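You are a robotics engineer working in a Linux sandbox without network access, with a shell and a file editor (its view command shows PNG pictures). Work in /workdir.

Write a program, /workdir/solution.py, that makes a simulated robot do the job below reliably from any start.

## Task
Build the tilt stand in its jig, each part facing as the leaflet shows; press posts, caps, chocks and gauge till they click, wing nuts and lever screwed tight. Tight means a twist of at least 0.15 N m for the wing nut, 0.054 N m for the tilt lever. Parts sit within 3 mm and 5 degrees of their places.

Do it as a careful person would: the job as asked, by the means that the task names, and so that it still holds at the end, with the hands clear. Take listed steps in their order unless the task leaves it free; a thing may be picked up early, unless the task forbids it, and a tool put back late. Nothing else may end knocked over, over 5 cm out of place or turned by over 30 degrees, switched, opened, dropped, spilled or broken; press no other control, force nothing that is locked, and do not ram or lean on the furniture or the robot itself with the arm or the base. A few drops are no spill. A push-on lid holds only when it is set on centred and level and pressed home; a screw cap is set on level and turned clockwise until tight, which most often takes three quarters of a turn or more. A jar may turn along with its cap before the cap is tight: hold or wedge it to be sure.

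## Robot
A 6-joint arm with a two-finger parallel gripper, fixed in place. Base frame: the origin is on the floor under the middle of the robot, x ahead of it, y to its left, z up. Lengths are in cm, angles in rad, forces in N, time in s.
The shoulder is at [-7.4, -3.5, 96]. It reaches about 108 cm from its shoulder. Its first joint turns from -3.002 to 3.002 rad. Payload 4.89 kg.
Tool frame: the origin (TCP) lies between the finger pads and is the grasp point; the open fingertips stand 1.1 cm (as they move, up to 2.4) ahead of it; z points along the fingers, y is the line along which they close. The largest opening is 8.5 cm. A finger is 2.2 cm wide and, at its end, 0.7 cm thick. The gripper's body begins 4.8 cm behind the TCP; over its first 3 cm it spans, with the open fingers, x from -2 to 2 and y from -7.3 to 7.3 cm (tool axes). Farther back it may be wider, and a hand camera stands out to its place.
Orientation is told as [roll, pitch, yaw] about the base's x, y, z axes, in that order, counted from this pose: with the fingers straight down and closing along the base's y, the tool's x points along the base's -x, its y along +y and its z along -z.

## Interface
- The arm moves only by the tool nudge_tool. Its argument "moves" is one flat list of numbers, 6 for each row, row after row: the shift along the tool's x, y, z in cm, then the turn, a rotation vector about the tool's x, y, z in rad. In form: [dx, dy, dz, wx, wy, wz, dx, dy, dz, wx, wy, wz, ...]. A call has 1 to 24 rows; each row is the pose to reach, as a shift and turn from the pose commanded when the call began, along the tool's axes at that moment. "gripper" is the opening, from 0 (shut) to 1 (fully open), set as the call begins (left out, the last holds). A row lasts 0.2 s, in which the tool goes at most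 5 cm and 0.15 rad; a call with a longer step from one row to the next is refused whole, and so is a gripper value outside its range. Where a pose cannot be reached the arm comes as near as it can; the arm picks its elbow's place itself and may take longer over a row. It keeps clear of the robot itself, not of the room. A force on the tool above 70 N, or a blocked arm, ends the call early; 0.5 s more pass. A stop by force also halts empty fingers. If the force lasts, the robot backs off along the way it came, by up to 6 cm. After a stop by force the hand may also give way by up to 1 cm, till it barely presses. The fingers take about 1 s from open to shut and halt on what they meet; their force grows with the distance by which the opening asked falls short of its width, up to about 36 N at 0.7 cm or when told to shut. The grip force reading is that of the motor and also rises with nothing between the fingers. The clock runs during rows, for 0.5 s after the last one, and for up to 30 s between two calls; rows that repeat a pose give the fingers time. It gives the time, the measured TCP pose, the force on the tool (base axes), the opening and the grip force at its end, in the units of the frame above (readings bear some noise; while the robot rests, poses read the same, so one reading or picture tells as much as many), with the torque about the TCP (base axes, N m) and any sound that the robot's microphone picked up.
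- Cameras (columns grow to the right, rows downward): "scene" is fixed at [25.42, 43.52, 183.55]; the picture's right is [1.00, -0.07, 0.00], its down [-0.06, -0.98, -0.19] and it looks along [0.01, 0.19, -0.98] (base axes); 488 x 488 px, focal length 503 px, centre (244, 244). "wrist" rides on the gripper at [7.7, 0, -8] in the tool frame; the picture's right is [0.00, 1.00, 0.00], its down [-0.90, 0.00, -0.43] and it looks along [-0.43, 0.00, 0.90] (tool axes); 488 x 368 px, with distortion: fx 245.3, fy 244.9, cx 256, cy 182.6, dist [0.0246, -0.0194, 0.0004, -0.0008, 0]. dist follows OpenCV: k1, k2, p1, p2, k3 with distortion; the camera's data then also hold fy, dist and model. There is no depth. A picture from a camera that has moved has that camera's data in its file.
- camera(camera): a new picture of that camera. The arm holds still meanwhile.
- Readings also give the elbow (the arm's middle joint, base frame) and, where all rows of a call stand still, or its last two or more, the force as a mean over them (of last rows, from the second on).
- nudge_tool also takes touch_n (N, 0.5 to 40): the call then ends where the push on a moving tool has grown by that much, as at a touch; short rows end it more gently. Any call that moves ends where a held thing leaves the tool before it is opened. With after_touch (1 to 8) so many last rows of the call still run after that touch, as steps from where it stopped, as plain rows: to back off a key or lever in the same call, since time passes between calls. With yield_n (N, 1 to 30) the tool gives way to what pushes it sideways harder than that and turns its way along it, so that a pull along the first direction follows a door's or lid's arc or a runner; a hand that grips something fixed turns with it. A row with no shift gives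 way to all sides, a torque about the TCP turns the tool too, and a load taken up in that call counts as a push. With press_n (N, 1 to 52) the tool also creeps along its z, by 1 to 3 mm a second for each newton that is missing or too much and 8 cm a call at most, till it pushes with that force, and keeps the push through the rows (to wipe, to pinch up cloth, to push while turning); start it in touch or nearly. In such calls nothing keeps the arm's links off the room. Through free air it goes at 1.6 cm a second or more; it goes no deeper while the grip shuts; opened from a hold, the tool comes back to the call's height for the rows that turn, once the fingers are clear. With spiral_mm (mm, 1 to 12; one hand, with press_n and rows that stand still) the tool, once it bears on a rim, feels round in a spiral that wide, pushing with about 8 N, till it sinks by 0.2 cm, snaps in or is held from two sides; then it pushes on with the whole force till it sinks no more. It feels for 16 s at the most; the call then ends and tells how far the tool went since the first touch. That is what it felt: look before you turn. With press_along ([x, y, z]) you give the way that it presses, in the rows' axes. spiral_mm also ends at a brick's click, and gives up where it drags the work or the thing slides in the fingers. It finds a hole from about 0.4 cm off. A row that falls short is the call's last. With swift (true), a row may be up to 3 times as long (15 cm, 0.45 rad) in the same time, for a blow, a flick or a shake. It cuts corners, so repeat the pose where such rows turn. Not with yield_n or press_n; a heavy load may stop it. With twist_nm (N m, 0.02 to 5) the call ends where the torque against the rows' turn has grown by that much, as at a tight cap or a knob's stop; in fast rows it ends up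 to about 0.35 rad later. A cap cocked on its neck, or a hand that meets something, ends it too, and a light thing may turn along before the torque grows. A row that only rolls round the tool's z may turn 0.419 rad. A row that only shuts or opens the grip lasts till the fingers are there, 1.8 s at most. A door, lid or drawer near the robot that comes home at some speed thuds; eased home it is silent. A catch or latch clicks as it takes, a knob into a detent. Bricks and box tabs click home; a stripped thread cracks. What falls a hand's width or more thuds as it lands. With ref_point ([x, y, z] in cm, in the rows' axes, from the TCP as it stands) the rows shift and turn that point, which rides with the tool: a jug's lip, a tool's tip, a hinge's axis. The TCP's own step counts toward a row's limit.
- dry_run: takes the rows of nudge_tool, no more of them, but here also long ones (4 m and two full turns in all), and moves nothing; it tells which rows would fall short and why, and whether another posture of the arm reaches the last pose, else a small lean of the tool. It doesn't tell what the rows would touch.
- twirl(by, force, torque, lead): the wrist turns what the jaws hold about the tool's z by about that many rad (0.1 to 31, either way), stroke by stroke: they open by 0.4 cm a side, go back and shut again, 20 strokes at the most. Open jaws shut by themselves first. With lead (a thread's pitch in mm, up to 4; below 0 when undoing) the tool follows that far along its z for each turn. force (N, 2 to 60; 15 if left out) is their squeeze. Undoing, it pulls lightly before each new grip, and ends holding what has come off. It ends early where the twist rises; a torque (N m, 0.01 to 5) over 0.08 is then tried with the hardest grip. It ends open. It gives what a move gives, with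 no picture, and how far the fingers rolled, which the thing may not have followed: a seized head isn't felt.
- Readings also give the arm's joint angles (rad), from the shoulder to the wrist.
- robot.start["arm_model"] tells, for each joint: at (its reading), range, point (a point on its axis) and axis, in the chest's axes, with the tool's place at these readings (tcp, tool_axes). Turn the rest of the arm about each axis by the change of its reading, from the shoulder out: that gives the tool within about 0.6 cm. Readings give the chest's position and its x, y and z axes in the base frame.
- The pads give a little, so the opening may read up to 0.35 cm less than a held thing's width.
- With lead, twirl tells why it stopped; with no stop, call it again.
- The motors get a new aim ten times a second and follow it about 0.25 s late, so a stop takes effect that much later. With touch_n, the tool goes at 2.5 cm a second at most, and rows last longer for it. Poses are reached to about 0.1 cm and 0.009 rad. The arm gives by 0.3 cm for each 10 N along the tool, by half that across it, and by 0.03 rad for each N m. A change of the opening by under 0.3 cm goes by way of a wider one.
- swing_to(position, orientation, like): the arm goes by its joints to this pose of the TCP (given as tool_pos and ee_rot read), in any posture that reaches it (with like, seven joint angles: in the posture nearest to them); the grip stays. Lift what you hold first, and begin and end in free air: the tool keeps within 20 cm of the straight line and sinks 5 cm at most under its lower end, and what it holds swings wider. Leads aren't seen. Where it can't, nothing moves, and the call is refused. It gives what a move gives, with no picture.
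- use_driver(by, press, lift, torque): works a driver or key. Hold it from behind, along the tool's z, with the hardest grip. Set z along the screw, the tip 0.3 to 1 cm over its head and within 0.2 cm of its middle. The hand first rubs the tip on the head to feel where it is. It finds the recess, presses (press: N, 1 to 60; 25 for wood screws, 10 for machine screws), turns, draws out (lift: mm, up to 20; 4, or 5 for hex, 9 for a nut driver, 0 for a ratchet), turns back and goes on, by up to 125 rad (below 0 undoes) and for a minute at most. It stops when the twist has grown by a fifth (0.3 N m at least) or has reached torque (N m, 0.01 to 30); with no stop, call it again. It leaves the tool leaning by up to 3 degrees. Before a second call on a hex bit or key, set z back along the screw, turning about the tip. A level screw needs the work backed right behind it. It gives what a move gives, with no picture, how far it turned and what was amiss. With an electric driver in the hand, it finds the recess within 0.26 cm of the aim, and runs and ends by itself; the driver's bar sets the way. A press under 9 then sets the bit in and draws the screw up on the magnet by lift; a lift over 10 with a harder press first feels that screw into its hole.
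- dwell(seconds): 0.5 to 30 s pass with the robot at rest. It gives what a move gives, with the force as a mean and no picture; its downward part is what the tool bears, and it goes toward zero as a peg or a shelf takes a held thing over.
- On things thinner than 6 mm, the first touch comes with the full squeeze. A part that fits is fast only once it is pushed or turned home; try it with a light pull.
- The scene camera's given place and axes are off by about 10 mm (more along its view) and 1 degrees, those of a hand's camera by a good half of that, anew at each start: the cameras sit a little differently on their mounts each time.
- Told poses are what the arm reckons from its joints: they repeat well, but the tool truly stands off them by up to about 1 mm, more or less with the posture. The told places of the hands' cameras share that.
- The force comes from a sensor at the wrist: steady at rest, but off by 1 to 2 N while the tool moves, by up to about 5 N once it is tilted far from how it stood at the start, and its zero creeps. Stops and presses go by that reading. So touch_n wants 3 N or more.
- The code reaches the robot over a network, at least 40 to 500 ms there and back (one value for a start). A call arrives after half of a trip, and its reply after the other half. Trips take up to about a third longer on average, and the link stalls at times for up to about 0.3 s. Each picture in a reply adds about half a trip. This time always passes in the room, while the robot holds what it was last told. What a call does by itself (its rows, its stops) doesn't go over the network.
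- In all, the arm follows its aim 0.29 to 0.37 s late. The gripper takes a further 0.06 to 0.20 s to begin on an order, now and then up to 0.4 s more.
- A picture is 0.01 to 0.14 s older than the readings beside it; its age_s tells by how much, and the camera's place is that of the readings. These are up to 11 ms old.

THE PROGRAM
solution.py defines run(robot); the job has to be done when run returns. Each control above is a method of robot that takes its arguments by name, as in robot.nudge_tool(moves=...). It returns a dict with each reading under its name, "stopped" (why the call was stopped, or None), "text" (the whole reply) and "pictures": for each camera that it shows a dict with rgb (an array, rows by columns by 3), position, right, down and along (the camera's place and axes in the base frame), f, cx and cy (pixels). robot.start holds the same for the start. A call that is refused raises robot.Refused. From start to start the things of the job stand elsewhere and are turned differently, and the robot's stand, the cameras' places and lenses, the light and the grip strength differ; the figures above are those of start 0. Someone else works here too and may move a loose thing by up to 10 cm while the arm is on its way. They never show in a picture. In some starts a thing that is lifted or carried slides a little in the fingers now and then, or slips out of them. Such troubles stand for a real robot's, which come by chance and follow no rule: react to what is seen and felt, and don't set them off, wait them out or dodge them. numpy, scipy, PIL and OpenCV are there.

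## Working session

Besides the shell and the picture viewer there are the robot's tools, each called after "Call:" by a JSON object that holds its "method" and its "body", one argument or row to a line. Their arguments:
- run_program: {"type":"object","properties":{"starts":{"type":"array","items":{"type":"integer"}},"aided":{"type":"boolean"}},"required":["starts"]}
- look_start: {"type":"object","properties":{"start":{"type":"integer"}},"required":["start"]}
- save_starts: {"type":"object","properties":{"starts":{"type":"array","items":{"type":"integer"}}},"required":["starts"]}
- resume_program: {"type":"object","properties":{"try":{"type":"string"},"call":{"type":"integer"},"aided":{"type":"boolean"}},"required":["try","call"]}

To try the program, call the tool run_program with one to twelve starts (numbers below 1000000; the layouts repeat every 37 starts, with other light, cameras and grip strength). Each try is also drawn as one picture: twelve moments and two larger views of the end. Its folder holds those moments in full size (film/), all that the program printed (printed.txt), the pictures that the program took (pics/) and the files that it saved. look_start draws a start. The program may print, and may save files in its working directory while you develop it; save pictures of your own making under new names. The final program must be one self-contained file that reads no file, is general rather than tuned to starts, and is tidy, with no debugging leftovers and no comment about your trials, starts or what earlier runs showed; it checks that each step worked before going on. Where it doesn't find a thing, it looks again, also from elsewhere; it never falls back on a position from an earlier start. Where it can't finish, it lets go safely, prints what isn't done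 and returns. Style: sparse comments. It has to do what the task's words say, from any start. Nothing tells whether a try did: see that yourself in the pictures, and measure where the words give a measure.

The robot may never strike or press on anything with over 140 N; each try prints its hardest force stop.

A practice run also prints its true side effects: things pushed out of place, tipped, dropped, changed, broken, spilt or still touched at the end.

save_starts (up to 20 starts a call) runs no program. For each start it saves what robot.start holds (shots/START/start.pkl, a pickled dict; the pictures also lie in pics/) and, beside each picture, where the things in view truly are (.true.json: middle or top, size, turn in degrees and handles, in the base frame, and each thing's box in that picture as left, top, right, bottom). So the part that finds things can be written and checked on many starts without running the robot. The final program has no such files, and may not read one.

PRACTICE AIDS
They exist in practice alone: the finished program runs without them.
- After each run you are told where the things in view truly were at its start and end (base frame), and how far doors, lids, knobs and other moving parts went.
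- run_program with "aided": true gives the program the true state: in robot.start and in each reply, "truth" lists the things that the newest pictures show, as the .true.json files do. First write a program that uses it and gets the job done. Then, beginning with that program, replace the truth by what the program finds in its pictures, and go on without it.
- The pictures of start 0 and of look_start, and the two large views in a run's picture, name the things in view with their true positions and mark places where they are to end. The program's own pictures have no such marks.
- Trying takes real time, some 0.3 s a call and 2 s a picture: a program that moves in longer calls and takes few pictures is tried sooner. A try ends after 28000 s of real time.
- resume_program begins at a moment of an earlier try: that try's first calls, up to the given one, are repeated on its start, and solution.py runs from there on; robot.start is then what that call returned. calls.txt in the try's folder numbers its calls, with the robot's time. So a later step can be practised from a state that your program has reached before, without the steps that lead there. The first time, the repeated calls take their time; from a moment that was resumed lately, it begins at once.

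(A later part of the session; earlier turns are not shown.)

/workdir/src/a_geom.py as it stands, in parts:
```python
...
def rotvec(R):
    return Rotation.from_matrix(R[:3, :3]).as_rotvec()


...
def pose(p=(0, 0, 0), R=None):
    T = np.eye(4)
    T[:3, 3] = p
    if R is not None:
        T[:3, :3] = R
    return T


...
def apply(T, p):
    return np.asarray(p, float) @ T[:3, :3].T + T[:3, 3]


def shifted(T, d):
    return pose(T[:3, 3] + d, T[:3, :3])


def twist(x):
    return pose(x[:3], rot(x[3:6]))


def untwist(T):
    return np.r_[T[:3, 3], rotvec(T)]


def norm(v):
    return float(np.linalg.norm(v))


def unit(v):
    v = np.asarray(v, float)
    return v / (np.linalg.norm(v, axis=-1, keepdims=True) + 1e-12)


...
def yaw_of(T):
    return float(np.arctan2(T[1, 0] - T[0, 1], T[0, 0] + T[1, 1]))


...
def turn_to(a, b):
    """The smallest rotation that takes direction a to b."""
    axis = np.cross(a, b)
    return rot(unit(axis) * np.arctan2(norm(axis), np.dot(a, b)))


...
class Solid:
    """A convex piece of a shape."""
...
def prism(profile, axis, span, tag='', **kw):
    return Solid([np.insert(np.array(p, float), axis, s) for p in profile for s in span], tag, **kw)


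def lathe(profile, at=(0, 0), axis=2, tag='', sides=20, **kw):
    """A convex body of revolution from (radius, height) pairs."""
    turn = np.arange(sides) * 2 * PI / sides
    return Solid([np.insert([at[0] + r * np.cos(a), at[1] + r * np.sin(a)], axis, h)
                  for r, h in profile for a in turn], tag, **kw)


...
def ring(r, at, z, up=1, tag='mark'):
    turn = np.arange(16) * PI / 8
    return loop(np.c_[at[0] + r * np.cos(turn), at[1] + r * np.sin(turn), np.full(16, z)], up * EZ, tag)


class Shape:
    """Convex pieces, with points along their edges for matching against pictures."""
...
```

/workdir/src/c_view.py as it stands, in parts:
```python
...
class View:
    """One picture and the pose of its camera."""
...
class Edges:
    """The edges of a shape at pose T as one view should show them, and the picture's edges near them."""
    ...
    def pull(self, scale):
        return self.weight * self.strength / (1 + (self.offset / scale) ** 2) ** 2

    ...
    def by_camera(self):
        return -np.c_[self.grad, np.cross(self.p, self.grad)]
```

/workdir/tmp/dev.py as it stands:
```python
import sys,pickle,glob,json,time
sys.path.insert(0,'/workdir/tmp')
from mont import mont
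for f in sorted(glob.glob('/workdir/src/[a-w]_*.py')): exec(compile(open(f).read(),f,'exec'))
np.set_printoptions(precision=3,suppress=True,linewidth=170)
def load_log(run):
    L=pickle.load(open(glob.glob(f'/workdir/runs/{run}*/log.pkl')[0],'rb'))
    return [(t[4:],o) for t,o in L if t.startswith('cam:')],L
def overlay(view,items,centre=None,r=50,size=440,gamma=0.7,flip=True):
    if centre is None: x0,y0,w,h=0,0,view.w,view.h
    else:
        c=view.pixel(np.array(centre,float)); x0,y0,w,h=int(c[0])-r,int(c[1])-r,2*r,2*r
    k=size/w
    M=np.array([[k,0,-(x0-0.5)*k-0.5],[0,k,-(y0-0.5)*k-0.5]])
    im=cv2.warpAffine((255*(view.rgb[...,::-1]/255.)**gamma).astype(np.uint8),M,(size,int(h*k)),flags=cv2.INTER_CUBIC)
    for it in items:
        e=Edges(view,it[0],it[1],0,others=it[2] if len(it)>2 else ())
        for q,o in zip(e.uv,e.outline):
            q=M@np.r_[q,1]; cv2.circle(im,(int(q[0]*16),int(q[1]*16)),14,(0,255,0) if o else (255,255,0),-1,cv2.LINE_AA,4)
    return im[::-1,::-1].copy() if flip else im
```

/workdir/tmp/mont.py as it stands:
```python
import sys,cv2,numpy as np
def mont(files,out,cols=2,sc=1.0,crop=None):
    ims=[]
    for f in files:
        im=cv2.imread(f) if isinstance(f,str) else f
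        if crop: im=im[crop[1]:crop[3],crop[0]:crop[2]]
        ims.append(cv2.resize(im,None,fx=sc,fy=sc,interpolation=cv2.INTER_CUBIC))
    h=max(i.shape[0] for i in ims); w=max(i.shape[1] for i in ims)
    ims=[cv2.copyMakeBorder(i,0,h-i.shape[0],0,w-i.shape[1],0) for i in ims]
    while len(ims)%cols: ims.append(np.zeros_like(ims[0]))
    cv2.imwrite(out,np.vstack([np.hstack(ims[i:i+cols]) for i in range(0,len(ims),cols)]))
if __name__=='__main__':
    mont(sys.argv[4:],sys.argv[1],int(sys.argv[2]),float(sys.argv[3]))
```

```bash
cd /workdir; cat > src/d_arm.py <<'E'


# ---------------------------------------------------------------- arm

class Kinematics:
    """Closed-form inverse kinematics for the elbow-up posture, sized from the robot's own arm model."""

    def __init__(self, start):
        model = start['arm_model']
        point = np.array(model['point']) + start['chest position']
        axis = np.array(model['axis'])
        tcp = np.array(model['tcp']) + start['chest position']
        side = axis[1]
        flat = point - np.outer(point @ side, side)
        wrist = point[5] + axis[5] * ((point[6] - point[5]) @ axis[5])
        self.origin = np.r_[point[0, :2], point[1, 2]]
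        self.upper, self.fore = norm(flat[3] - flat[1]), norm(flat[4] - flat[3])
        self.link = abs((wrist - point[4]) @ axis[5])
        self.offset = (wrist - self.origin) @ side
        self.hand = norm(tcp - wrist)
        self.limits = np.array(model['range'])[[0, 1, 3, 4, 5, 6]]

    def frame(self, p, z):
        """Joints 1 to 5 for a tool at p pointing along z, the tool's axes at zero roll, and the reach to spare."""
        w = p - self.hand * z - self.origin
        q1 = np.arctan2(w[1], w[0]) - np.arcsin(min(1.0, self.offset / max(norm(w[:2]), 1e-6)))
        out, side = np.array([np.cos(q1), np.sin(q1), 0]), np.array([-np.sin(q1), np.cos(q1), 0])
        link = unit(np.cross(z, side))
        r, h = (w - self.link * link) @ out, (w - self.link * link)[2]
        a, b = self.upper, self.fore
        q3 = np.arccos(np.clip((r * r + h * h - a * a - b * b) / (2 * a * b), -1, 1))
        q2 = np.arctan2(r, h) - np.arctan2(b * np.sin(q3), a + b * np.cos(q3))
        q4 = q2 + q3 + np.arctan2(link[2], link @ out)
        q5 = np.arccos(np.clip(z @ side, -1, 1))
        return np.array([q1, q2, q3, q4, q5]), np.c_[-link, np.cross(link, z), z], a + b - np.hypot(r, h)

    def solve(self, T):
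        q, R, spare = self.frame(T[:3, 3], T[:3, 2])
        return np.r_[q, np.arctan2(T[:3, 0] @ R[:, 1], T[:3, 0] @ R[:, 0])], spare

    def roll(self, T):
        return self.solve(T)[0][5]

    def with_roll(self, p, z, roll):
        return pose(p, self.frame(p, z)[1] @ rz(roll))

    def reaches(self, T, spare=1.0, margin=0.06):
        q, left = self.solve(T)
        others = [0, 1, 3, 4, 5]
        within = (q > self.limits[:, 0] + margin) & (q < self.limits[:, 1] - margin)
        return left > spare and within[others].all() and q[2] < 2.6 and 0.45 < q[4] < PI - 0.45
E
cat > tmp/t.py <<'E'
exec(open('/workdir/tmp/dev.py').read())
C,L=load_log('006')
k=Kinematics(L[0][1]); print(vars(k))
for t,o in L[::9]:
    if 'joint angles' in o:
        T=pose(o['tool_pos'],Rotation.from_euler('xyz',o['ee_rot']).as_matrix()@DOWN)
        q,s=k.solve(T); print(q-np.array(o['joint angles'])[[0,1,3,4,5,6]],round(s,2),q[2].round(2))
for i in range(0,40,5):
    s=pickle.load(open(f'shots/{i}/start.pkl','rb')); k=Kinematics(s); p=s['pictures']['wrist']
    T=pose(s['tool_pos'],Rotation.from_euler('xyz',s['ee_rot']).as_matrix()@DOWN)
    X=inv(T)@View(p).told
    print(i,k.origin,np.round([k.upper,k.fore,k.link,k.offset,k.hand],2),p['f'],p['cx'],p['cy'],p['dist'],X[:3,3],X[:3,2],s['tool_pos'],s['ee_rot'],s['opening'])
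E
python3 tmp/t.py
```

```text
{'origin': array([ 6.,  0., 96.]), 'upper': 42.49948986179936, 'fore': 39.198004770467165, 'link': np.float64(10.005082859005425), 'offset': np.float64(13.402934000000004), 'hand': 24.20300752863161, 'limits': array([[-2.967,  2.967],
       [-1.658,  1.955],
       [ 0.035,  2.862],
       [-1.152,  4.765],
       [-2.967,  2.967],
       [-3.054,  3.054]])}
[-0.001 -0.    -0.    -0.001 -0.    -0.001] 33.06 1.87
[ 0.     0.    -0.001 -0.002  0.    -0.001] 10.18 1.01
[0.    0.001 0.001 0.002 0.001 0.   ] 21.46 1.48
[ 0.001 -0.001 -0.     0.001  0.001  0.   ] 24.99 1.61
[-0.001 -0.    -0.     0.001  0.002  0.   ] 48.7 2.31
[-0.     0.001 -0.002 -0.001  0.001 -0.001] 29.34 1.75
[ 0.    -0.001 -0.     0.001  0.001  0.   ] 50.16 2.35
[-0.001  0.     0.     0.     0.    -0.001] 14.88 1.23
[ 0.    -0.001 -0.     0.001 -0.    -0.   ] 13.54 1.17
[ 0.   -0.01  0.02  0.01  0.    0.  ] 0.03 0.05
0 [ 5.99  0.01 96.01] [42.5 39.2 10.  13.4 24.2] 245.3 256.0 182.6 [ 0.025 -0.019  0.    -0.001  0.   ] [ 7.764 -0.066 -7.956] [-0.431  0.002  0.902] [-20.83, 49.88, 103.53] [0.0, -0.002, -0.002] 8.52
5 [ 6.   -0.01 95.99] [42.5  39.2  10.   13.4  24.21] 245.3 256.0 182.6 [ 0.025 -0.019  0.    -0.001  0.   ] [ 7.71  0.05 -7.97] [-0.429 -0.001  0.903] [54.99, 10.84, 103.42] [0.0, 0.0, 0.0] 8.51
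10 [ 5.99 -0.02 96.02] [42.5  39.2  10.   13.41 24.2 ] 245.3 256.0 182.6 [ 0.025 -0.019  0.    -0.001  0.   ] [ 7.71 -0.05 -7.96] [-0.431 -0.     0.902] [16.38, 53.78, 107.15] [0.0, 0.0, 0.0] 8.52
15 [ 5.99 -0.01 96.01] [42.5  39.2  10.   13.41 24.2 ] 245.3 256.0 182.6 [ 0.025 -0.019  0.    -0.001  0.   ] [ 7.654 -0.04  -7.975] [-0.43  -0.001  0.903] [41.73, 18.58, 103.8] [0.0, -0.002, 0.0] 8.52
20 [ 6.01 -0.02 96.  ] [42.5  39.2  10.   13.4  24.21] 245.3 256.0 182.6 [ 0.025 -0.019  0.    -0.001  0.   ] [ 7.76 -0.03 -7.97] [-0.432 -0.002  0.902] [55.67, 6.54, 102.93] [0.0, 0.0, 0.0] 8.53
25 [ 6.   -0.01 96.  ] [42.5  39.2  10.   13.4  24.21] 245.3 256.0 182.6 [ 0.025 -0.019  0.    -0.001  0.   ] [ 7.664  0.05  -7.975] [-0.429 -0.     0.904] [58.91, 4.56, 107.68] [0.0, -0.002, 0.0] 8.53
30 [ 6.  0. 96.] [42.5  39.21  9.99 13.4  24.2 ] 245.3 256.0 182.6 [ 0.025 -0.019  0.    -0.001  0.   ] [ 7.634 -0.024 -7.985] [-0.428 -0.002  0.904] [-10.13, 54.59, 109.08] [0.002, -0.002, 0.0] 8.52
35 [ 6.   -0.01 96.01] [42.5  39.2  10.   13.4  24.21] 245.3 256.0 182.6 [ 0.025 -0.019  0.    -0.001  0.   ] [ 7.72 -0.09 -7.94] [-0.431 -0.     0.902] [-4.56, 56.01, 105.0] [0.0, 0.0, 0.0] 8.52
```

```bash
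cd /workdir; cat > tmp/t.py <<'E'
exec(open('/workdir/tmp/dev.py').read())
for i in range(40):
    s=pickle.load(open(f'shots/{i}/start.pkl','rb')); p=s['pictures']['wrist']
    T=pose(s['tool_pos'],Rotation.from_euler('xyz',s['ee_rot']).as_matrix()@DOWN)
    X=inv(T)@View(p).told
    print(i,X[:3,3],X[:3,2],p['f'],p['cx'],p['rgb'].shape, s['pictures']['scene']['f'])
C,L=load_log('006')
for t,o in C[::3]:
    X=inv(pose(o['_p'],o['_R']))@View(o['pictures']['wrist']).told; print(t,X[:3,3],X[:3,2],o['pictures']['wrist']['age_s'])
E
python3 tmp/t.py
```

```text
0 [ 7.764 -0.066 -7.956] [-0.431  0.002  0.902] 245.3 256.0 (368, 488, 3) 502.7
1 [ 7.73  0.09 -7.97] [-0.431  0.002  0.902] 245.3 256.0 (368, 488, 3) 480.0
2 [ 7.64  0.04 -7.95] [-0.43   0.002  0.903] 245.3 256.0 (368, 488, 3) 496.4
3 [ 7.75 -0.07 -7.98] [-0.429  0.001  0.903] 245.3 256.0 (368, 488, 3) 510.3
4 [ 7.75  0.05 -7.96] [-0.429  0.     0.903] 245.3 256.0 (368, 488, 3) 510.1
5 [ 7.71  0.05 -7.97] [-0.429 -0.001  0.903] 245.3 256.0 (368, 488, 3) 494.3
6 [ 7.75   0.024 -7.97 ] [-0.429 -0.     0.903] 245.3 256.0 (368, 488, 3) 455.3
7 [ 7.74 -0.06 -7.96] [-0.431 -0.     0.902] 245.3 256.0 (368, 488, 3) 536.1
8 [ 7.656 -0.03  -7.975] [-0.43   0.001  0.903] 245.3 256.0 (368, 488, 3) 425.6
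9 [ 7.664  0.032 -7.977] [-0.432 -0.001  0.902] 245.3 256.0 (368, 488, 3) 503.6
10 [ 7.71 -0.05 -7.96] [-0.431 -0.     0.902] 245.3 256.0 (368, 488, 3) 444.5
11 [ 7.54   0.034 -7.76 ] [-0.43  -0.     0.903] 245.3 256.0 (368, 488, 3) 489.0
12 [ 7.72  0.07 -7.96] [-0.43   0.002  0.903] 245.3 256.0 (368, 488, 3) 457.1
13 [ 7.47  0.06 -7.5 ] [-0.43   0.     0.903] 245.3 256.0 (368, 488, 3) 523.2
14 [ 7.73   0.065 -7.98 ] [-0.429 -0.001  0.903] 245.3 256.0 (368, 488, 3) 532.6
15 [ 7.654 -0.04  -7.975] [-0.43  -0.001  0.903] 245.3 256.0 (368, 488, 3) 478.9
16 [ 7.7   -0.045 -7.97 ] [-0.431  0.001  0.902] 245.3 256.0 (368, 488, 3) 483.8
17 [ 7.744 -0.034 -7.986] [-0.43  -0.002  0.903] 245.3 256.0 (368, 488, 3) 515.5
18 [ 7.66   0.015 -7.97 ] [-0.43  -0.     0.903] 245.3 256.0 (368, 488, 3) 487.9
19 [ 7.77  0.   -7.96] [-0.431  0.001  0.902] 245.3 256.0 (368, 488, 3) 493.5
20 [ 7.76 -0.03 -7.97] [-0.432 -0.002  0.902] 245.3 256.0 (368, 488, 3) 492.9
21 [ 7.74   0.045 -7.97 ] [-0.43   0.     0.903] 245.3 256.0 (368, 488, 3) 568.2
22 [ 7.74  -0.045 -7.98 ] [-0.431  0.001  0.902] 245.3 256.0 (368, 488, 3) 514.6
23 [ 7.666  0.06  -7.965] [-0.431 -0.001  0.902] 245.3 256.0 (368, 488, 3) 474.7
24 [ 7.68 -0.04 -7.96] [-0.431  0.001  0.903] 245.3 256.0 (368, 488, 3) 531.9
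25 [ 7.664  0.05  -7.975] [-0.429 -0.     0.904] 245.3 256.0 (368, 488, 3) 548.1
26 [ 7.63  -0.032 -7.97 ] [-0.428  0.     0.904] 245.3 256.0 (368, 488, 3) 487.8
27 [ 7.694 -0.06  -7.975] [-0.431  0.001  0.902] 245.3 256.0 (368, 488, 3) 457.8
28 [ 7.544  0.116 -7.765] [-0.43   0.002  0.903] 245.3 256.0 (368, 488, 3) 514.1
29 [ 7.72   0.065 -7.99 ] [-0.429  0.     0.903] 245.3 256.0 (368, 488, 3) 427.5
30 [ 7.634 -0.024 -7.985] [-0.428 -0.002  0.904] 245.3 256.0 (368, 488, 3) 540.8
31 [ 7.738 -0.095 -7.942] [-0.431 -0.002  0.902] 245.3 256.0 (368, 488, 3) 509.0
32 [ 7.694  0.025 -7.965] [-0.431  0.002  0.903] 245.3 256.0 (368, 488, 3) 468.4
33 [ 7.766  0.06  -7.965] [-0.43   0.001  0.903] 245.3 256.0 (368, 488, 3) 536.8
34 [ 7.66  -0.041 -7.95 ] [-0.43   0.001  0.903] 245.3 256.0 (368, 488, 3) 626.0
35 [ 7.72 -0.09 -7.94] [-0.431 -0.     0.902] 245.3 256.0 (368, 488, 3) 489.2
36 [ 7.704 -0.065 -7.985] [-0.43   0.001  0.903] 245.3 256.0 (368, 488, 3) 467.2
37 [ 7.706 -0.066 -7.964] [-0.432 -0.     0.902] 245.3 256.0 (368, 488, 3) 437.2
38 [ 7.72  -0.075 -7.95 ] [-0.429 -0.     0.903] 245.3 256.0 (368, 488, 3) 466.6
39 [ 7.624  0.    -7.965] [-0.431  0.002  0.902] 245.3 256.0 (368, 488, 3) 670.4
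leaf [ 7.45  -0.007 -7.489] [-0.431  0.001  0.902] 0.033
leaf [ 7.434  0.03  -7.479] [-0.431 -0.001  0.902] 0.044
leaf [ 7.439 -0.041 -7.482] [-0.431  0.001  0.902] 0.046
leaf [ 7.457 -0.024 -7.493] [-0.431  0.001  0.902] 0.024
gauge [ 7.467  0.032 -7.515] [-0.43   0.     0.903] 0.046
upright [ 7.52  -0.054 -7.569] [-0.43  -0.002  0.903] 0.03
upright [ 7.536  0.03  -7.573] [-0.428  0.     0.904] 0.027
nut [ 7.45   0.062 -7.557] [-0.429  0.001  0.903] 0.034
cap [ 7.428  0.03  -7.509] [-0.431  0.001  0.902] 0.04
chock [ 7.539  0.06  -7.534] [-0.429  0.     0.903] 0.033
hub [ 7.437 -0.058 -7.533] [-0.431  0.001  0.902] 0.033
```

```bash
cd /workdir; cat >> src/d_arm.py <<'E'


class Arm:
    """The robot's controls in terms of poses."""

    def __init__(self, robot):
        self.robot = robot
        self.kin = Kinematics(robot.start)
        self.heard = ''
        self.note(robot.start)
        self.jaw = self.opening

    def note(self, reply):
        self.reply = reply
        self.T = pose(reply['tool_pos'], Rotation.from_euler('xyz', reply['ee_rot']).as_matrix() @ DOWN)
        self.force, self.torque = np.array(reply['force'], float), np.array(reply['torque'], float)
        self.opening = reply['opening']
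        self.stopped = reply['stopped']
        self.short = 'out of reach' in reply['text']
        return reply

    def rows(self, poses, jaw=None, **options):
        """Runs through poses, counted from where the tool is measured to be."""
        back = inv(self.T)
        moves = [float(x) for T in poses for x in untwist(back @ T)]
        if jaw is not None:
            self.jaw = jaw
            options['gripper'] = float(np.clip(jaw / 8.5, 0, 1))
        return self.note(self.robot.nudge_tool(moves=moves, **options))

    def path(self, start, goal, step=4.0, turn=0.13):
        """A straight line on which the last joint turns evenly, so that it never runs into its stop."""
        r0, r1 = self.kin.roll(start), self.kin.roll(goal)
        lean = rotvec(turn_to(start[:3, 2], goal[:3, 2]))
        count = max(1, int(np.ceil(norm(goal[:3, 3] - start[:3, 3]) / step)))
        while True:
            poses = [self.kin.with_roll(start[:3, 3] * (1 - t) + goal[:3, 3] * t, rot(lean * t) @ start[:3, 2], r0 + (r1 - r0) * t)
                     for t in np.arange(1, count + 1) / count]
            widest = max(norm(rotvec(inv(a) @ b)) for a, b in zip([start] + poses, poses))
            if widest <= turn:
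                return poses
            count = max(count + 1, int(count * widest / turn))

    def move(self, *goals, step=4.0, hold=0, jaw=None, **options):
        poses, start = [], self.T
        for goal in goals:
            poses += self.path(start, goal, step)
            start = goal
        poses += [start] * hold
        for i in range(0, len(poses), 24):
            self.rows(poses[i:i + 24], jaw, **options)
            if self.stopped or self.short:
                return False
        return True

    def wait(self, seconds=0.5):
        self.note(self.robot.dwell(seconds=seconds))

    def picture(self, camera='wrist'):
        return self.robot.camera(camera=camera)['pictures'][camera]
E
cat > src/x_dev.py <<'E'


import pickle
LOG=[]
class Spy:
    def __init__(s,r): s.r=r; s.start=r.start; s.Refused=r.Refused; s.last=r.start; LOG.append(('start',r.start)); s.tag=''; s.n=0
    def __getattr__(s,name):
        def f(**kw):
            o=getattr(s.r,name)(**kw); s.n+=1
            if name=='camera': LOG.append(('cam:'+s.tag,dict(o,_last=s.last,_n=s.n)))
            else:
                LOG.append((name,dict(o,_kw=kw,_n=s.n)))
                if 'tool_pos' in o: s.last=o
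            return o
        return f
def save_log(): pickle.dump(LOG,open('log.pkl','wb'))
def jig_from_truth(T):
    b=[t for t in T if t['name']=='stand base']
    if b: return pose(np.r_[b[0]['centre'][:2],75.8],rz(np.radians(b[0]['yaw'])))
    ps=[t for t in T if t['name']=='rest post']; R=rz(np.radians(ps[0]['yaw']))
    p=min(ps,key=lambda t:(R.T@t['centre'])[0]); o=np.array(p['centre'])-R@[16,-9,0]; o[2]=75.8
    return pose(o,R)
def vpose(target,d,yaw,tilt):
    R=rz(yaw)@rot([tilt,0,0])@rz(PI/2)@DOWN
    return pose(np.array(target)-R@(np.array([7.7,0,-8])+np.array([-0.431,0,0.902])*d),R)
np.set_printoptions(precision=3,suppress=True,linewidth=170)
E
cat > src/y_exp.py <<'E'
def run(robot):
    robot=Spy(robot); a=Arm(robot)
    J=jig_from_truth(robot.start['truth']); ya=yaw_of(J)
    def look(tag,t,d,yaw,tilt,test=False):
        T=vpose(apply(J,t),d,ya+yaw,tilt)
        if not a.kin.reaches(T): print('skip',tag,t,yaw); return
        z=max(T[2,3],88)
        a.move(shifted(a.T,[0,0,max(0,88-a.T[2,3])]),shifted(T,[0,0,z-T[2,3]]),T,hold=1)
        if test:
            e=[untwist(inv(T)@a.T)]
            a.wait(0.5); e.append(untwist(inv(T)@a.T))
            a.wait(2); e.append(untwist(inv(T)@a.T))
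            for k in range(2):
                a.move(T,hold=1); e.append(untwist(inv(T)@a.T))
            a.wait(1); e.append(untwist(inv(T)@a.T))
            print(np.array(e))
        robot.tag=tag; p=a.picture()
        print(tag,a.stopped,(inv(a.T)@View(p).told)[:3,3])
    for k,y in enumerate((0,1.57,2.6,-1.4,-0.7)):
        look('jig',[0,0,1],22,y,0,k<3)
    for y,t in ((0,-0.45),(0,0.5),(1.57,-0.45),(-1.3,0.45)):
        look('jig',[0,0,1],22,y,t)
    for x in (-8.85,8.85):
        for y in (0,1.57*np.sign(x)): look('jig',[x,1,1],16,y,0.1)
    for y,t in ((0,0),(0,0.5),(1.57,0.2),(-1.3,0.3),(2.6,0.0)):
        look('platform',[21,9,2],23,y,t)
    for y,t in ((0,0.6),(1.57,0.3),(-1.3,0.5)): look('post',[18,-9,3],19,y,t)
    T=a.T; T[2,3]=95
    a.move(T); T=vpose(apply(J,[0,0,1]),20,ya,0); a.move(shifted(T,[0,0,5]),T)
    for w in (8.5,6,4,2,0):
        a.move(a.T,jaw=w,hold=3); robot.tag='jaw'; a.picture(); print(w,a.opening,a.reply['gripper_force'])
    f0=a.force
    a.move(pose(apply(J,[0,0,1+2.4+0.8]),a.T[:3,:3]),hold=2)
    print(a.force)
    a.move(shifted(a.T,[0,0,-1.6]),step=0.1,touch_n=3); print(a.reply['text'])
    a.wait(1); print(a.reply['text'])
    for k in range(3):
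        a.move(shifted(a.T,[0,0,-0.2]),hold=2); print(a.T[2,3],a.force)
    a.move(shifted(a.T,[0,0,5]))
    save_log()
E
cat > build.sh <<'E'
#!/bin/bash
cd /workdir; if [ "$1" = final ]; then cat src/[a-w]_*.py > solution.py; else cat src/[a-w]_*.py src/x_dev.py ${1:-src/y_exp.py} > solution.py; fi; python3 -m py_compile solution.py; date
E
chmod +x build.sh; ./build.sh
```

```text
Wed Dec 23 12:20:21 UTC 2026
```

Call:
{"method": "run_program", "body": {
  "starts": [13],
  "aided": true
}}

```text
start 13: the program ran to its end; ended at 143 s after 71 calls; force stops 0; side effects: none; picture: runs/007_start13/film.png
truly, at the start (base frame, cm): bearing upright middle [14.5, 54.2, 78.9], turned 20.0 degrees; thick washer middle [8.2, 51.5, 76.8], turned 0.0 degrees; bearing upright middle [-6.0, 49.7, 77.1], turned 119.0 degrees; thick washer middle [8.2, 57.7, 76.8], turned 0.0 degrees; tilt platform middle [55.3, 70.4, 78.0], turned 0.0 degrees; wing nut middle [13.6, 45.8, 74.9], turned -66.0 degrees; rest post middle [50.0, 52.5, 78.5], turned 0.0 degrees; wing nut middle [2.3, 61.9, 76.7], turned 44.0 degrees; rest post middle [55.0, 52.5, 78.5], turned 0.0 degrees; bearing cap middle [22.0, 75.2, 76.5], turned -23.0 degrees; wheel chock middle [-3.6, 65.9, 74.8], turned 176.0 degrees; bearing cap middle [14.2, 62.8, 76.5], turned 164.0 degrees; wheel chock middle [38.7, 74.3, 76.6], turned 82.0 degrees; angle gauge middle [10.7, 73.5, 77.3], turned -149.0 degrees; tilt lever middle [48.9, 60.8, 79.2], turned 75.0 degrees; stand base middle [34.0, 61.5, 77.3], turned 0.0 degrees
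truly, at the end (base frame, cm): bearing upright middle [14.5, 54.2, 78.9], turned 20.0 degrees; thick washer middle [8.2, 51.5, 76.8], turned 0.0 degrees; bearing upright middle [-6.0, 49.7, 77.1], turned 119.0 degrees; thick washer middle [8.2, 57.7, 76.8], turned 0.0 degrees; tilt platform middle [55.3, 70.4, 78.0], turned 0.0 degrees; wing nut middle [13.6, 45.8, 74.9], turned -66.0 degrees; rest post middle [50.0, 52.5, 78.5], turned 0.0 degrees; wing nut middle [2.3, 61.9, 76.7], turned 44.0 degrees; rest post middle [55.0, 52.5, 78.5], turned 0.0 degrees; bearing cap middle [22.0, 75.2, 76.5], turned -23.0 degrees; wheel chock middle [-3.6, 65.9, 74.8], turned 176.0 degrees; bearing cap middle [14.2, 62.8, 76.5], turned 164.0 degrees; angle gauge middle [10.7, 73.5, 77.3], turned -149.0 degrees; tilt lever middle [48.9, 60.8, 79.2], turned 75.0 degrees; stand base middle [34.0, 61.5, 77.3], turned 0.0 degrees; blue project board middle [34.0, 64.0, 75.8], turned 0.0 degrees
[[-0.062  0.01   0.054  0.003  0.004 -0.   ]
 [-0.062  0.02   0.044  0.002  0.004 -0.   ]
 [-0.062  0.02   0.054  0.002  0.004 -0.   ]
 [ 0.048  0.    -0.056  0.002 -0.007 -0.   ]
 [-0.052  0.01   0.074 -0.007  0.003 -0.   ]
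 [-0.052  0.01   0.074 -0.007  0.003 -0.   ]]
jig None [ 7.443  0.004 -7.558]
[[-0.012  0.039 -0.046 -0.002  0.005  0.003]
 [-0.012  0.039 -0.046 -0.002  0.005  0.004]
 [-0.012  0.039 -0.046 -0.002  0.005  0.004]
 [-0.002  0.039 -0.046 -0.002 -0.004 -0.004]
 [-0.012 -0.041  0.064  0.005  0.003  0.003]
 [-0.012 -0.041  0.064  0.005  0.003  0.003]]
jig None [ 7.492 -0.094 -7.527]
skip jig [0, 0, 1] 2.6
jig None [ 7.477  0.068 -7.505]
jig None [ 7.456  0.063 -7.52 ]
jig None [ 7.43  -0.011 -7.542]
jig None [ 7.459 -0.023 -7.516]
jig None [ 7.478 -0.086 -7.504]
jig None [ 7.495  0.042 -7.541]
jig None [ 7.402  0.012 -7.5  ]
jig None [ 7.502  0.081 -7.528]
jig None [ 7.413 -0.015 -7.491]
jig None [ 7.505 -0.075 -7.576]
platform None [ 7.405 -0.033 -7.525]
platform None [ 7.418 -0.013 -7.516]
skip platform [21, 9, 2] 1.57
platform None [ 7.461  0.081 -7.529]
platform None [ 7.545 -0.016 -7.533]
post None [ 7.448  0.038 -7.518]
post None [ 7.5   -0.061 -7.53 ]
post None [ 7.48   0.024 -7.528]
8.5 8.51 0.2
6 6.04 0.1
4 4.05 0.1
2 2.03 0.0
0 0.0 31.5
[ 0.2 -0.3  0.3]
clock: 135.0
tool_pos: [33.99, 61.46, 79.08]
ee_rot: [0.002, -0.003, 1.573]
force: [0.0, -0.1, 0.1]
torque: [0.02, -0.03, 0.03]
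opening: 0.0
gripper_force: 31.5
joint angles: [0.942, 0.679, 0.0, 1.613, 2.293, 1.567, -0.63]
elbow: [21.11, 21.98, 129.09]
joints allow a turn about the tool's z of: [3.665, -2.443]
chest position: [0.0, 0.0, 96.0]
chest axes: [[1.0, 0.0, 0.0], [0.0, 1.0, 0.0], [0.0, 0.0, 1.0]]
stopped in row 13: the force on the tool changed by as much as was asked; the commanded pose now lies on the row's line, as far along as the tool got
clock: 136.8
tool_pos: [33.99, 61.46, 79.08]
ee_rot: [0.002, -0.003, 1.573]
force: [0.1, -0.3, 0.4]
mean force: [0.12, -0.09, 0.27]
torque: [0.04, -0.01, 0.03]
opening: 0.0
gripper_force: 31.3
joint angles: [0.942, 0.679, 0.0, 1.613, 2.293, 1.567, -0.63]
elbow: [21.11, 21.98, 129.09]
chest position: [0.0, 0.0, 96.0]
chest axes: [[1.0, 0.0, 0.0], [0.0, 1.0, 0.0], [0.0, 0.0, 1.0]]
79.08 [-0.4 -0.8  4.4]
79.07 [-1.  -2.1  9. ]
79.07 [-2.  -2.9 13.5]
```

```bash
cd /workdir; cat runs/007*/printed.txt | head -70
```

```text
[[-0.062  0.01   0.054  0.003  0.004 -0.   ]
 [-0.062  0.02   0.044  0.002  0.004 -0.   ]
 [-0.062  0.02   0.054  0.002  0.004 -0.   ]
 [ 0.048  0.    -0.056  0.002 -0.007 -0.   ]
 [-0.052  0.01   0.074 -0.007  0.003 -0.   ]
 [-0.052  0.01   0.074 -0.007  0.003 -0.   ]]
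jig None [ 7.443  0.004 -7.558]
[[-0.012  0.039 -0.046 -0.002  0.005  0.003]
 [-0.012  0.039 -0.046 -0.002  0.005  0.004]
 [-0.012  0.039 -0.046 -0.002  0.005  0.004]
 [-0.002  0.039 -0.046 -0.002 -0.004 -0.004]
 [-0.012 -0.041  0.064  0.005  0.003  0.003]
 [-0.012 -0.041  0.064  0.005  0.003  0.003]]
jig None [ 7.492 -0.094 -7.527]
skip jig [0, 0, 1] 2.6
jig None [ 7.477  0.068 -7.505]
jig None [ 7.456  0.063 -7.52 ]
jig None [ 7.43  -0.011 -7.542]
jig None [ 7.459 -0.023 -7.516]
jig None [ 7.478 -0.086 -7.504]
jig None [ 7.495  0.042 -7.541]
jig None [ 7.402  0.012 -7.5  ]
jig None [ 7.502  0.081 -7.528]
jig None [ 7.413 -0.015 -7.491]
jig None [ 7.505 -0.075 -7.576]
platform None [ 7.405 -0.033 -7.525]
platform None [ 7.418 -0.013 -7.516]
skip platform [21, 9, 2] 1.57
platform None [ 7.461  0.081 -7.529]
platform None [ 7.545 -0.016 -7.533]
post None [ 7.448  0.038 -7.518]
post None [ 7.5   -0.061 -7.53 ]
post None [ 7.48   0.024 -7.528]
8.5 8.51 0.2
6 6.04 0.1
4 4.05 0.1
2 2.03 0.0
0 0.0 31.5
[ 0.2 -0.3  0.3]
clock: 135.0
tool_pos: [33.99, 61.46, 79.08]
ee_rot: [0.002, -0.003, 1.573]
force: [0.0, -0.1, 0.1]
torque: [0.02, -0.03, 0.03]
opening: 0.0
gripper_force: 31.5
joint angles: [0.942, 0.679, 0.0, 1.613, 2.293, 1.567, -0.63]
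elbow: [21.11, 21.98, 129.09]
joints allow a turn about the tool's z of: [3.665, -2.443]
chest position: [0.0, 0.0, 96.0]
chest axes: [[1.0, 0.0, 0.0], [0.0, 1.0, 0.0], [0.0, 0.0, 1.0]]
stopped in row 13: the force on the tool changed by as much as was asked; the commanded pose now lies on the row's line, as far along as the tool got
clock: 136.8
tool_pos: [33.99, 61.46, 79.08]
ee_rot: [0.002, -0.003, 1.573]
force: [0.1, -0.3, 0.4]
mean force: [0.12, -0.09, 0.27]
torque: [0.04, -0.01, 0.03]
opening: 0.0
gripper_force: 31.3
joint angles: [0.942, 0.679, 0.0, 1.613, 2.293, 1.567, -0.63]
elbow: [21.11, 21.98, 129.09]
chest position: [0.0, 0.0, 96.0]
chest axes: [[1.0, 0.0, 0.0], [0.0, 1.0, 0.0], [0.0, 0.0, 1.0]]
79.08 [-0.4 -0.8  4.4]
79.07 [-1.  -2.1  9. ]
79.07 [-2.  -2.9 13.5]
```

```bash
cd /workdir; cat > tmp/shapes0.py <<'E'
PAR=dict(
jig=dict(bx=34,by0=-13.5,by1=18.5,jx=11.55,jy=8.35,ix=10.75,iy=7.55,jh=0.7,x=10.7,y=7.5,h=1.0,ux=8.85,sy=5.15,py=-2.35,qx=4.6,qy=-5.2,sr=0.3,sh=3.0,pr=0.3,ph=1.9,qr=0.3,qh=1.9),
upright=dict(w=0.9,y0=-3.2,y1=6.4,f=0.6,tx=0.7,ty=1.75,th=5.6,sy=0.45,sh=4.7,ky=1.1,kr=0.27,kh=6.2,h0=-2.35,h1=5.15,hr=0.35),
cap=dict(x=0.7,y=1.8,h=1.4,s=0.65,b=0.08),
chock=dict(x=0.8,y=1.75,s=0.7,h0=1.5,h1=1.7,v0=-0.55,v1=-0.1,vh=0.95),
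gauge=dict(x=1.9,y=1.0,h=3.0,s=0.7,b=0.1),
nut=dict(r=0.7,h=1.0,t=0.2,a0=0.3,x1=1.6,z1=0.9,z2=1.5,x3=1.35,x4=0.95,z5=1.0,top=1.9,hr=0.3),
washer=dict(r=0.9,h=0.3,hr=0.35),
post=dict(r=0.65,h=5.4,s=5.1),
lever=dict(r0=0.6,h0=1.1,r1=0.35,k0=4.8,kr0=0.9,k1=5.3,kr=1.15,k2=6.2,kr3=0.9,h=6.8),
platform=dict(x=6.8,y0=-8.4,y1=5.2,z0=0.4,z1=0.8,hx=2.25,hy=4.6,hz=2.2,cx0=5.0,cx1=5.55,cy0=-3.3,cy1=-0.8,cz=1.4,gx=1.3,gy0=-7.5,gy1=-6.9,gz=1.4,ar=0.4,a0=-9.7,c0=7.4,c1=8.0,cr=0.7,u0=10.0,u1=11.5,uy=0.8,uz=0.8,sx=10.75,sr=0.3,sz=1.8),
)
def chamfered(x,y,z0,z1,b): return Solid([(sx*(x-i),sy*(y-j),z) for sx in(-1,1) for sy in (-1,1) for i,j,z in ((0,b,z0),(b,0,z0),(0,b,z1-b),(b,0,z1-b),(b,b,z1))])
def mk(name,**o):
    class p: pass
    p.__dict__
    d=dict(PAR[name]); d.update(o); p=type('p',(),d)
    if name=='jig':
        S=[box(p.bx,(p.by0,p.by1),(-1.8,0),'board'),box(p.x,p.y,(0,p.h),'base'),box(p.jx,(-p.jy,-p.iy),(0,p.jh),'rim'),box(p.jx,(p.iy,p.jy),(0,p.jh),'rim'),box((p.ix,p.jx),p.iy,(0,p.jh),'rim'),box((-p.jx,-p.ix),p.iy,(0,p.jh),'rim')]
        for s in (-1,1): S+=[rod(p.sr,(p.h,p.sh),(s*p.ux,p.sy),tag='pin'),rod(p.pr,(p.h,p.ph),(s*p.ux,p.py),tag='pin'),rod(p.qr,(p.h,p.qh),(s*p.qx,p.qy),tag='pin')]
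        return Shape(S,step=0.3)
    if name=='upright':
        S=[box(p.w,(p.y0,p.y1),(0,p.f)),box(p.tx,p.ty,(p.f,p.sh))]
        for s in (-1,1): S+=[box(p.tx,(s*p.sy,s*p.ty),(p.sh,p.th)),lathe([(p.kr,p.th),(p.kr,p.kh-0.2),(p.kr*0.6,p.kh)],(0,s*p.ky),outline_only=True)]
        return Shape(S,ring(p.hr,(0,p.h0),p.f)+ring(p.hr,(0,p.h1),p.f),step=0.1)
    if name=='cap': return Shape([box(p.x,p.y,(0,p.h))],step=0.1)
    if name=='gauge': return Shape([box(p.x,p.y,(0,p.h))],step=0.1)
    if name=='chock':
        return Shape([prism([(-p.y,0),(p.v0,0),(p.v0,p.vh),(-p.y,p.h0)],0,(-p.x,p.x)),box(p.x,(p.v0,p.v1),(0,p.vh)),prism([(p.y,0),(p.v1,0),(p.v1,p.vh),(p.y,p.h1)],0,(-p.x,p.x))],step=0.1)
    if name=='nut':
        return Shape([rod(p.r,(0,p.h))]+[prism([(s*x,z) for x,z in ((0.6,p.a0),(p.x1,p.z1),(p.x1,p.z2),(p.x3,p.top),(p.x4,p.top),(0.6,p.z5))],1,(-p.t,p.t)) for s in (-1,1)],ring(p.hr,(0,0),p.h),step=0.1)
    if name=='washer': return Shape([rod(p.r,(0,p.h))],ring(p.hr,(0,0),p.h),step=0.1)
    if name=='post': return Shape([rod(p.r,(0,p.h))],step=0.1)
    if name=='lever': return Shape([rod(p.r0,(0,p.h0)),rod(p.r1,(p.h0,p.k0)),lathe([(p.kr0,p.k0),(p.kr,p.k1),(p.kr,p.k2),(p.kr3,p.h)],outline_only=True)],step=0.1)
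    if name=='platform':
        return Shape([box(p.x,(p.y0,p.y1),(p.z0,p.z1)),box(p.hx,(p.hy,p.y1),(p.z1,p.hz)),box((p.cx0,p.cx1),(p.cy0,p.cy1),(p.z1,p.cz)),box((-p.cx1,-p.cx0),(p.cy0,p.cy1),(p.z1,p.cz)),
          box(p.gx,(p.gy0,p.gy1),(p.z1,p.gz)),rod(p.ar,(p.a0,p.u0),axis=0),rod(p.cr,(p.c0,p.c1),axis=0),rod(p.cr,(-p.c1,-p.c0),axis=0),box((p.u0,p.u1),p.uy,p.uz),rod(p.sr,(p.uz,p.sz),(p.sx,0))],step=0.15)
from scipy.spatial import cKDTree
def shape_jac(name,keys):
    s=mk(name); F=lambda s:np.c_[s.point,0.5*(s.n+s.m)]; out=[]
    for k in keys:
        t=mk(name,**{k:PAR[name][k]+0.003}); j=cKDTree(F(t)).query(F(s))[1]; d=t.point[j]-s.point
        d-=s.tangent*(d*s.tangent).sum(1,keepdims=True); d/=0.003; d[np.linalg.norm(d,axis=1)>3]=0; out.append(d)
    return s,np.array(out)
def fingers(view):
    g=view.rgb.astype(float).max(2); m=ndimage.binary_opening(g<55,iterations=1); m[:222]=0
    l,n=ndimage.label(ndimage.binary_closing(m,iterations=3,border_value=1)); m=np.isin(l,l[-1][l[-1]>0])
    view.free=~ndimage.binary_dilation(m,iterations=8)
def tool_of(o): return pose(o['tool_pos'],Rotation.from_euler('xyz',o['ee_rot']).as_matrix()@DOWN)
E
cat > tmp/t.py <<'E'
exec(open('/workdir/tmp/dev.py').read()); exec(open('/workdir/tmp/shapes0.py').read())
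C,L=load_log('007')
cmd=tool_of(L[0][1]); CM=[]
for t,o in L[1:]:
    if t=='nudge_tool': cmd=cmd@twist(np.array(o['_kw']['moves'][-6:]))
    if t.startswith('cam'): CM.append(cmd)
X0=pose([7.49,0,-7.53],np.c_[[0,1,0],[-0.9025,0,-0.4307],[-0.4307,0,0.9025]])
V=[View(o['pictures']['wrist']) for t,o in C][:19]
for v in V: fingers(v)
J=pose([34,61.5,75.8]); m=twist(np.array([-0.268,-0.106,-2.041,0.003,-0.004,-0.004]))
keys=[k for k in PAR['jig'] if k not in('ix','iy')]
# free camera poses with shared shape
for v in V: v.mount=m
for it,reach in enumerate((6,4,3,3,2,2,2,2)):
    ks=keys if it>1 else []
    s,D=shape_jac('jig',ks); n=len(V)*6+len(ks)+1
    H=np.zeros((n,n)); g=np.zeros(n); rr=[]
    for i,v in enumerate(V):
        e=Edges(v,s,J,reach); A=np.zeros((len(e.idx),n)); A[:,6*i:6*i+6]=e.by_camera()
        if ks: A[:,-len(ks)-1:-1]=np.einsum('kni,ni->nk',D[:,e.idx],e.grad@e.C[:3,:3])
        A[:,-1]=((e.uv-v.c)*e.normal).sum(1)*0.01*(it>4)
        w=e.pull(reach/3); H+=A.T@(A*w[:,None]); g+=A.T@(w*e.offset); rr.append(np.median(abs(e.offset)))
    pr=np.r_[np.tile([1,1,1,100,100,100],len(V))*0.1,[1e6 if k in('bx','x','y','by0') else 30 for k in ks],1]
    x=np.linalg.solve(H+np.diag(pr),g)
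    for i,v in enumerate(V): v.mount=v.mount@twist(x[6*i:6*i+6]); v.f=v.f*(1+0.01*x[-1])
    for k,d in zip(ks,x[-len(ks)-1:-1]): PAR['jig'][k]+=d
    print(np.round(rr,2),v.f)
print({k:round(float(v),3) for k,v in PAR['jig'].items()})
from scipy.optimize import least_squares
for name,P in (('camtold',[v.told for v in V]),('tooltold',[tool_of(o['_last'])@X0 for t,o in C]),('cmd',[c@X0 for c in CM])):
    def res(x): return np.concatenate([untwist(inv(J@twist(x[6:])@inv(J)@p@twist(x[:6])@pose([0,3.5,14]))@v.T@pose([0,3.5,14]))*[1,1,1,20,20,20] for p,v in zip(P,V)])
    r=least_squares(res,np.zeros(12)); print(name,r.x,r.fun.reshape(-1,6).std(0))
    if name=='camtold': print(r.fun.reshape(-1,6))
mont([overlay(V[i],[(s,J)],size=880) for i in (0,5,9,10)],'tmp/a.png')
pickle.dump(PAR,open('tmp/par.pkl','wb'))
E
python3 tmp/t.py
```

```text
[0.78 0.79 0.6  0.6  0.72 0.89 1.07 0.85 0.93 0.8  0.77 0.87 0.57 1.04 0.28 0.68 0.59 0.93 0.48] [245.3 244.9]
[0.67 0.5  0.64 0.4  0.69 0.82 0.69 0.74 0.69 0.57 0.61 0.64 0.33 0.49 0.2  0.25 0.41 0.51 0.43] [245.3 244.9]
[0.7  0.53 0.61 0.36 0.64 0.72 0.66 0.61 0.68 0.47 0.6  0.5  0.3  0.35 0.19 0.21 0.38 0.43 0.37] [245.3 244.9]
[0.36 0.3  0.34 0.27 0.26 0.45 0.31 0.31 0.39 0.35 0.4  0.31 0.19 0.4  0.18 0.15 0.35 0.28 0.4 ] [245.3 244.9]
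[0.25 0.22 0.23 0.2  0.16 0.29 0.21 0.22 0.29 0.21 0.27 0.19 0.14 0.27 0.15 0.13 0.37 0.2  0.56] [245.3 244.9]
[0.22 0.16 0.16 0.16 0.17 0.2  0.19 0.16 0.22 0.17 0.18 0.16 0.13 0.25 0.14 0.11 0.27 0.17 0.36] [244.421 244.022]
[0.2  0.14 0.14 0.14 0.17 0.15 0.17 0.16 0.2  0.16 0.18 0.15 0.14 0.21 0.14 0.11 0.22 0.17 0.25] [244.159 243.761]
[0.19 0.14 0.13 0.13 0.18 0.16 0.16 0.16 0.18 0.16 0.18 0.15 0.15 0.2  0.14 0.11 0.2  0.17 0.24] [244.062 243.664]
{'bx': 34.001, 'by0': -13.506, 'by1': 18.525, 'jx': 11.612, 'jy': 8.402, 'ix': 10.75, 'iy': 7.55, 'jh': 0.764, 'x': 10.705, 'y': 7.5, 'h': 0.817, 'ux': 8.844, 'sy': 5.219, 'py': -2.303, 'qx': 4.536, 'qy': -5.219, 'sr': 0.294, 'sh': 2.882, 'pr': 0.287, 'ph': 1.835, 'qr': 0.284, 'qh': 1.768}
camtold [-0.289 -0.126 -1.816  0.005 -0.003 -0.002  0.012 -0.059  0.046 -0.     0.     0.001] [0.034 0.038 0.045 0.045 0.029 0.016]
[[ 0.018 -0.008  0.016 -0.029 -0.014 -0.007]
 [ 0.013  0.043 -0.005  0.06  -0.005  0.009]
 [ 0.019  0.007 -0.037  0.007  0.007  0.008]
 [-0.014  0.016 -0.022 -0.018  0.017  0.   ]
 [ 0.034 -0.013 -0.029 -0.075 -0.045  0.001]
 [ 0.044 -0.     0.005  0.008 -0.023 -0.016]
 [ 0.     0.048 -0.022  0.02   0.008  0.009]
 [ 0.007 -0.012 -0.056 -0.005  0.007  0.017]
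 [ 0.019  0.015 -0.044  0.023  0.013  0.006]
 [ 0.006 -0.019 -0.072  0.016 -0.012  0.011]
 [-0.021  0.005 -0.046  0.025  0.017 -0.021]
 [ 0.004 -0.005 -0.018  0.087  0.004  0.011]
 [-0.067  0.022  0.073 -0.03   0.043 -0.001]
 [-0.025 -0.024  0.028 -0.035  0.    -0.019]
 [-0.008  0.091  0.004  0.018 -0.013  0.002]
 [-0.021 -0.103  0.105 -0.084  0.078  0.039]
 [-0.062 -0.017  0.034  0.025  0.    -0.025]
 [ 0.081 -0.028  0.03   0.055 -0.03  -0.027]
 [-0.026 -0.02   0.056 -0.069 -0.052  0.004]]
tooltold [-0.297 -0.112 -1.843  0.005 -0.002 -0.002  0.001  0.02   0.02   0.     0.001  0.001] [0.038 0.039 0.043 0.048 0.032 0.016]
cmd [-0.302 -0.115 -1.812  0.004 -0.002 -0.001 -0.014  0.024  0.014  0.     0.001  0.002] [0.046 0.047 0.05  0.072 0.062 0.034]
```

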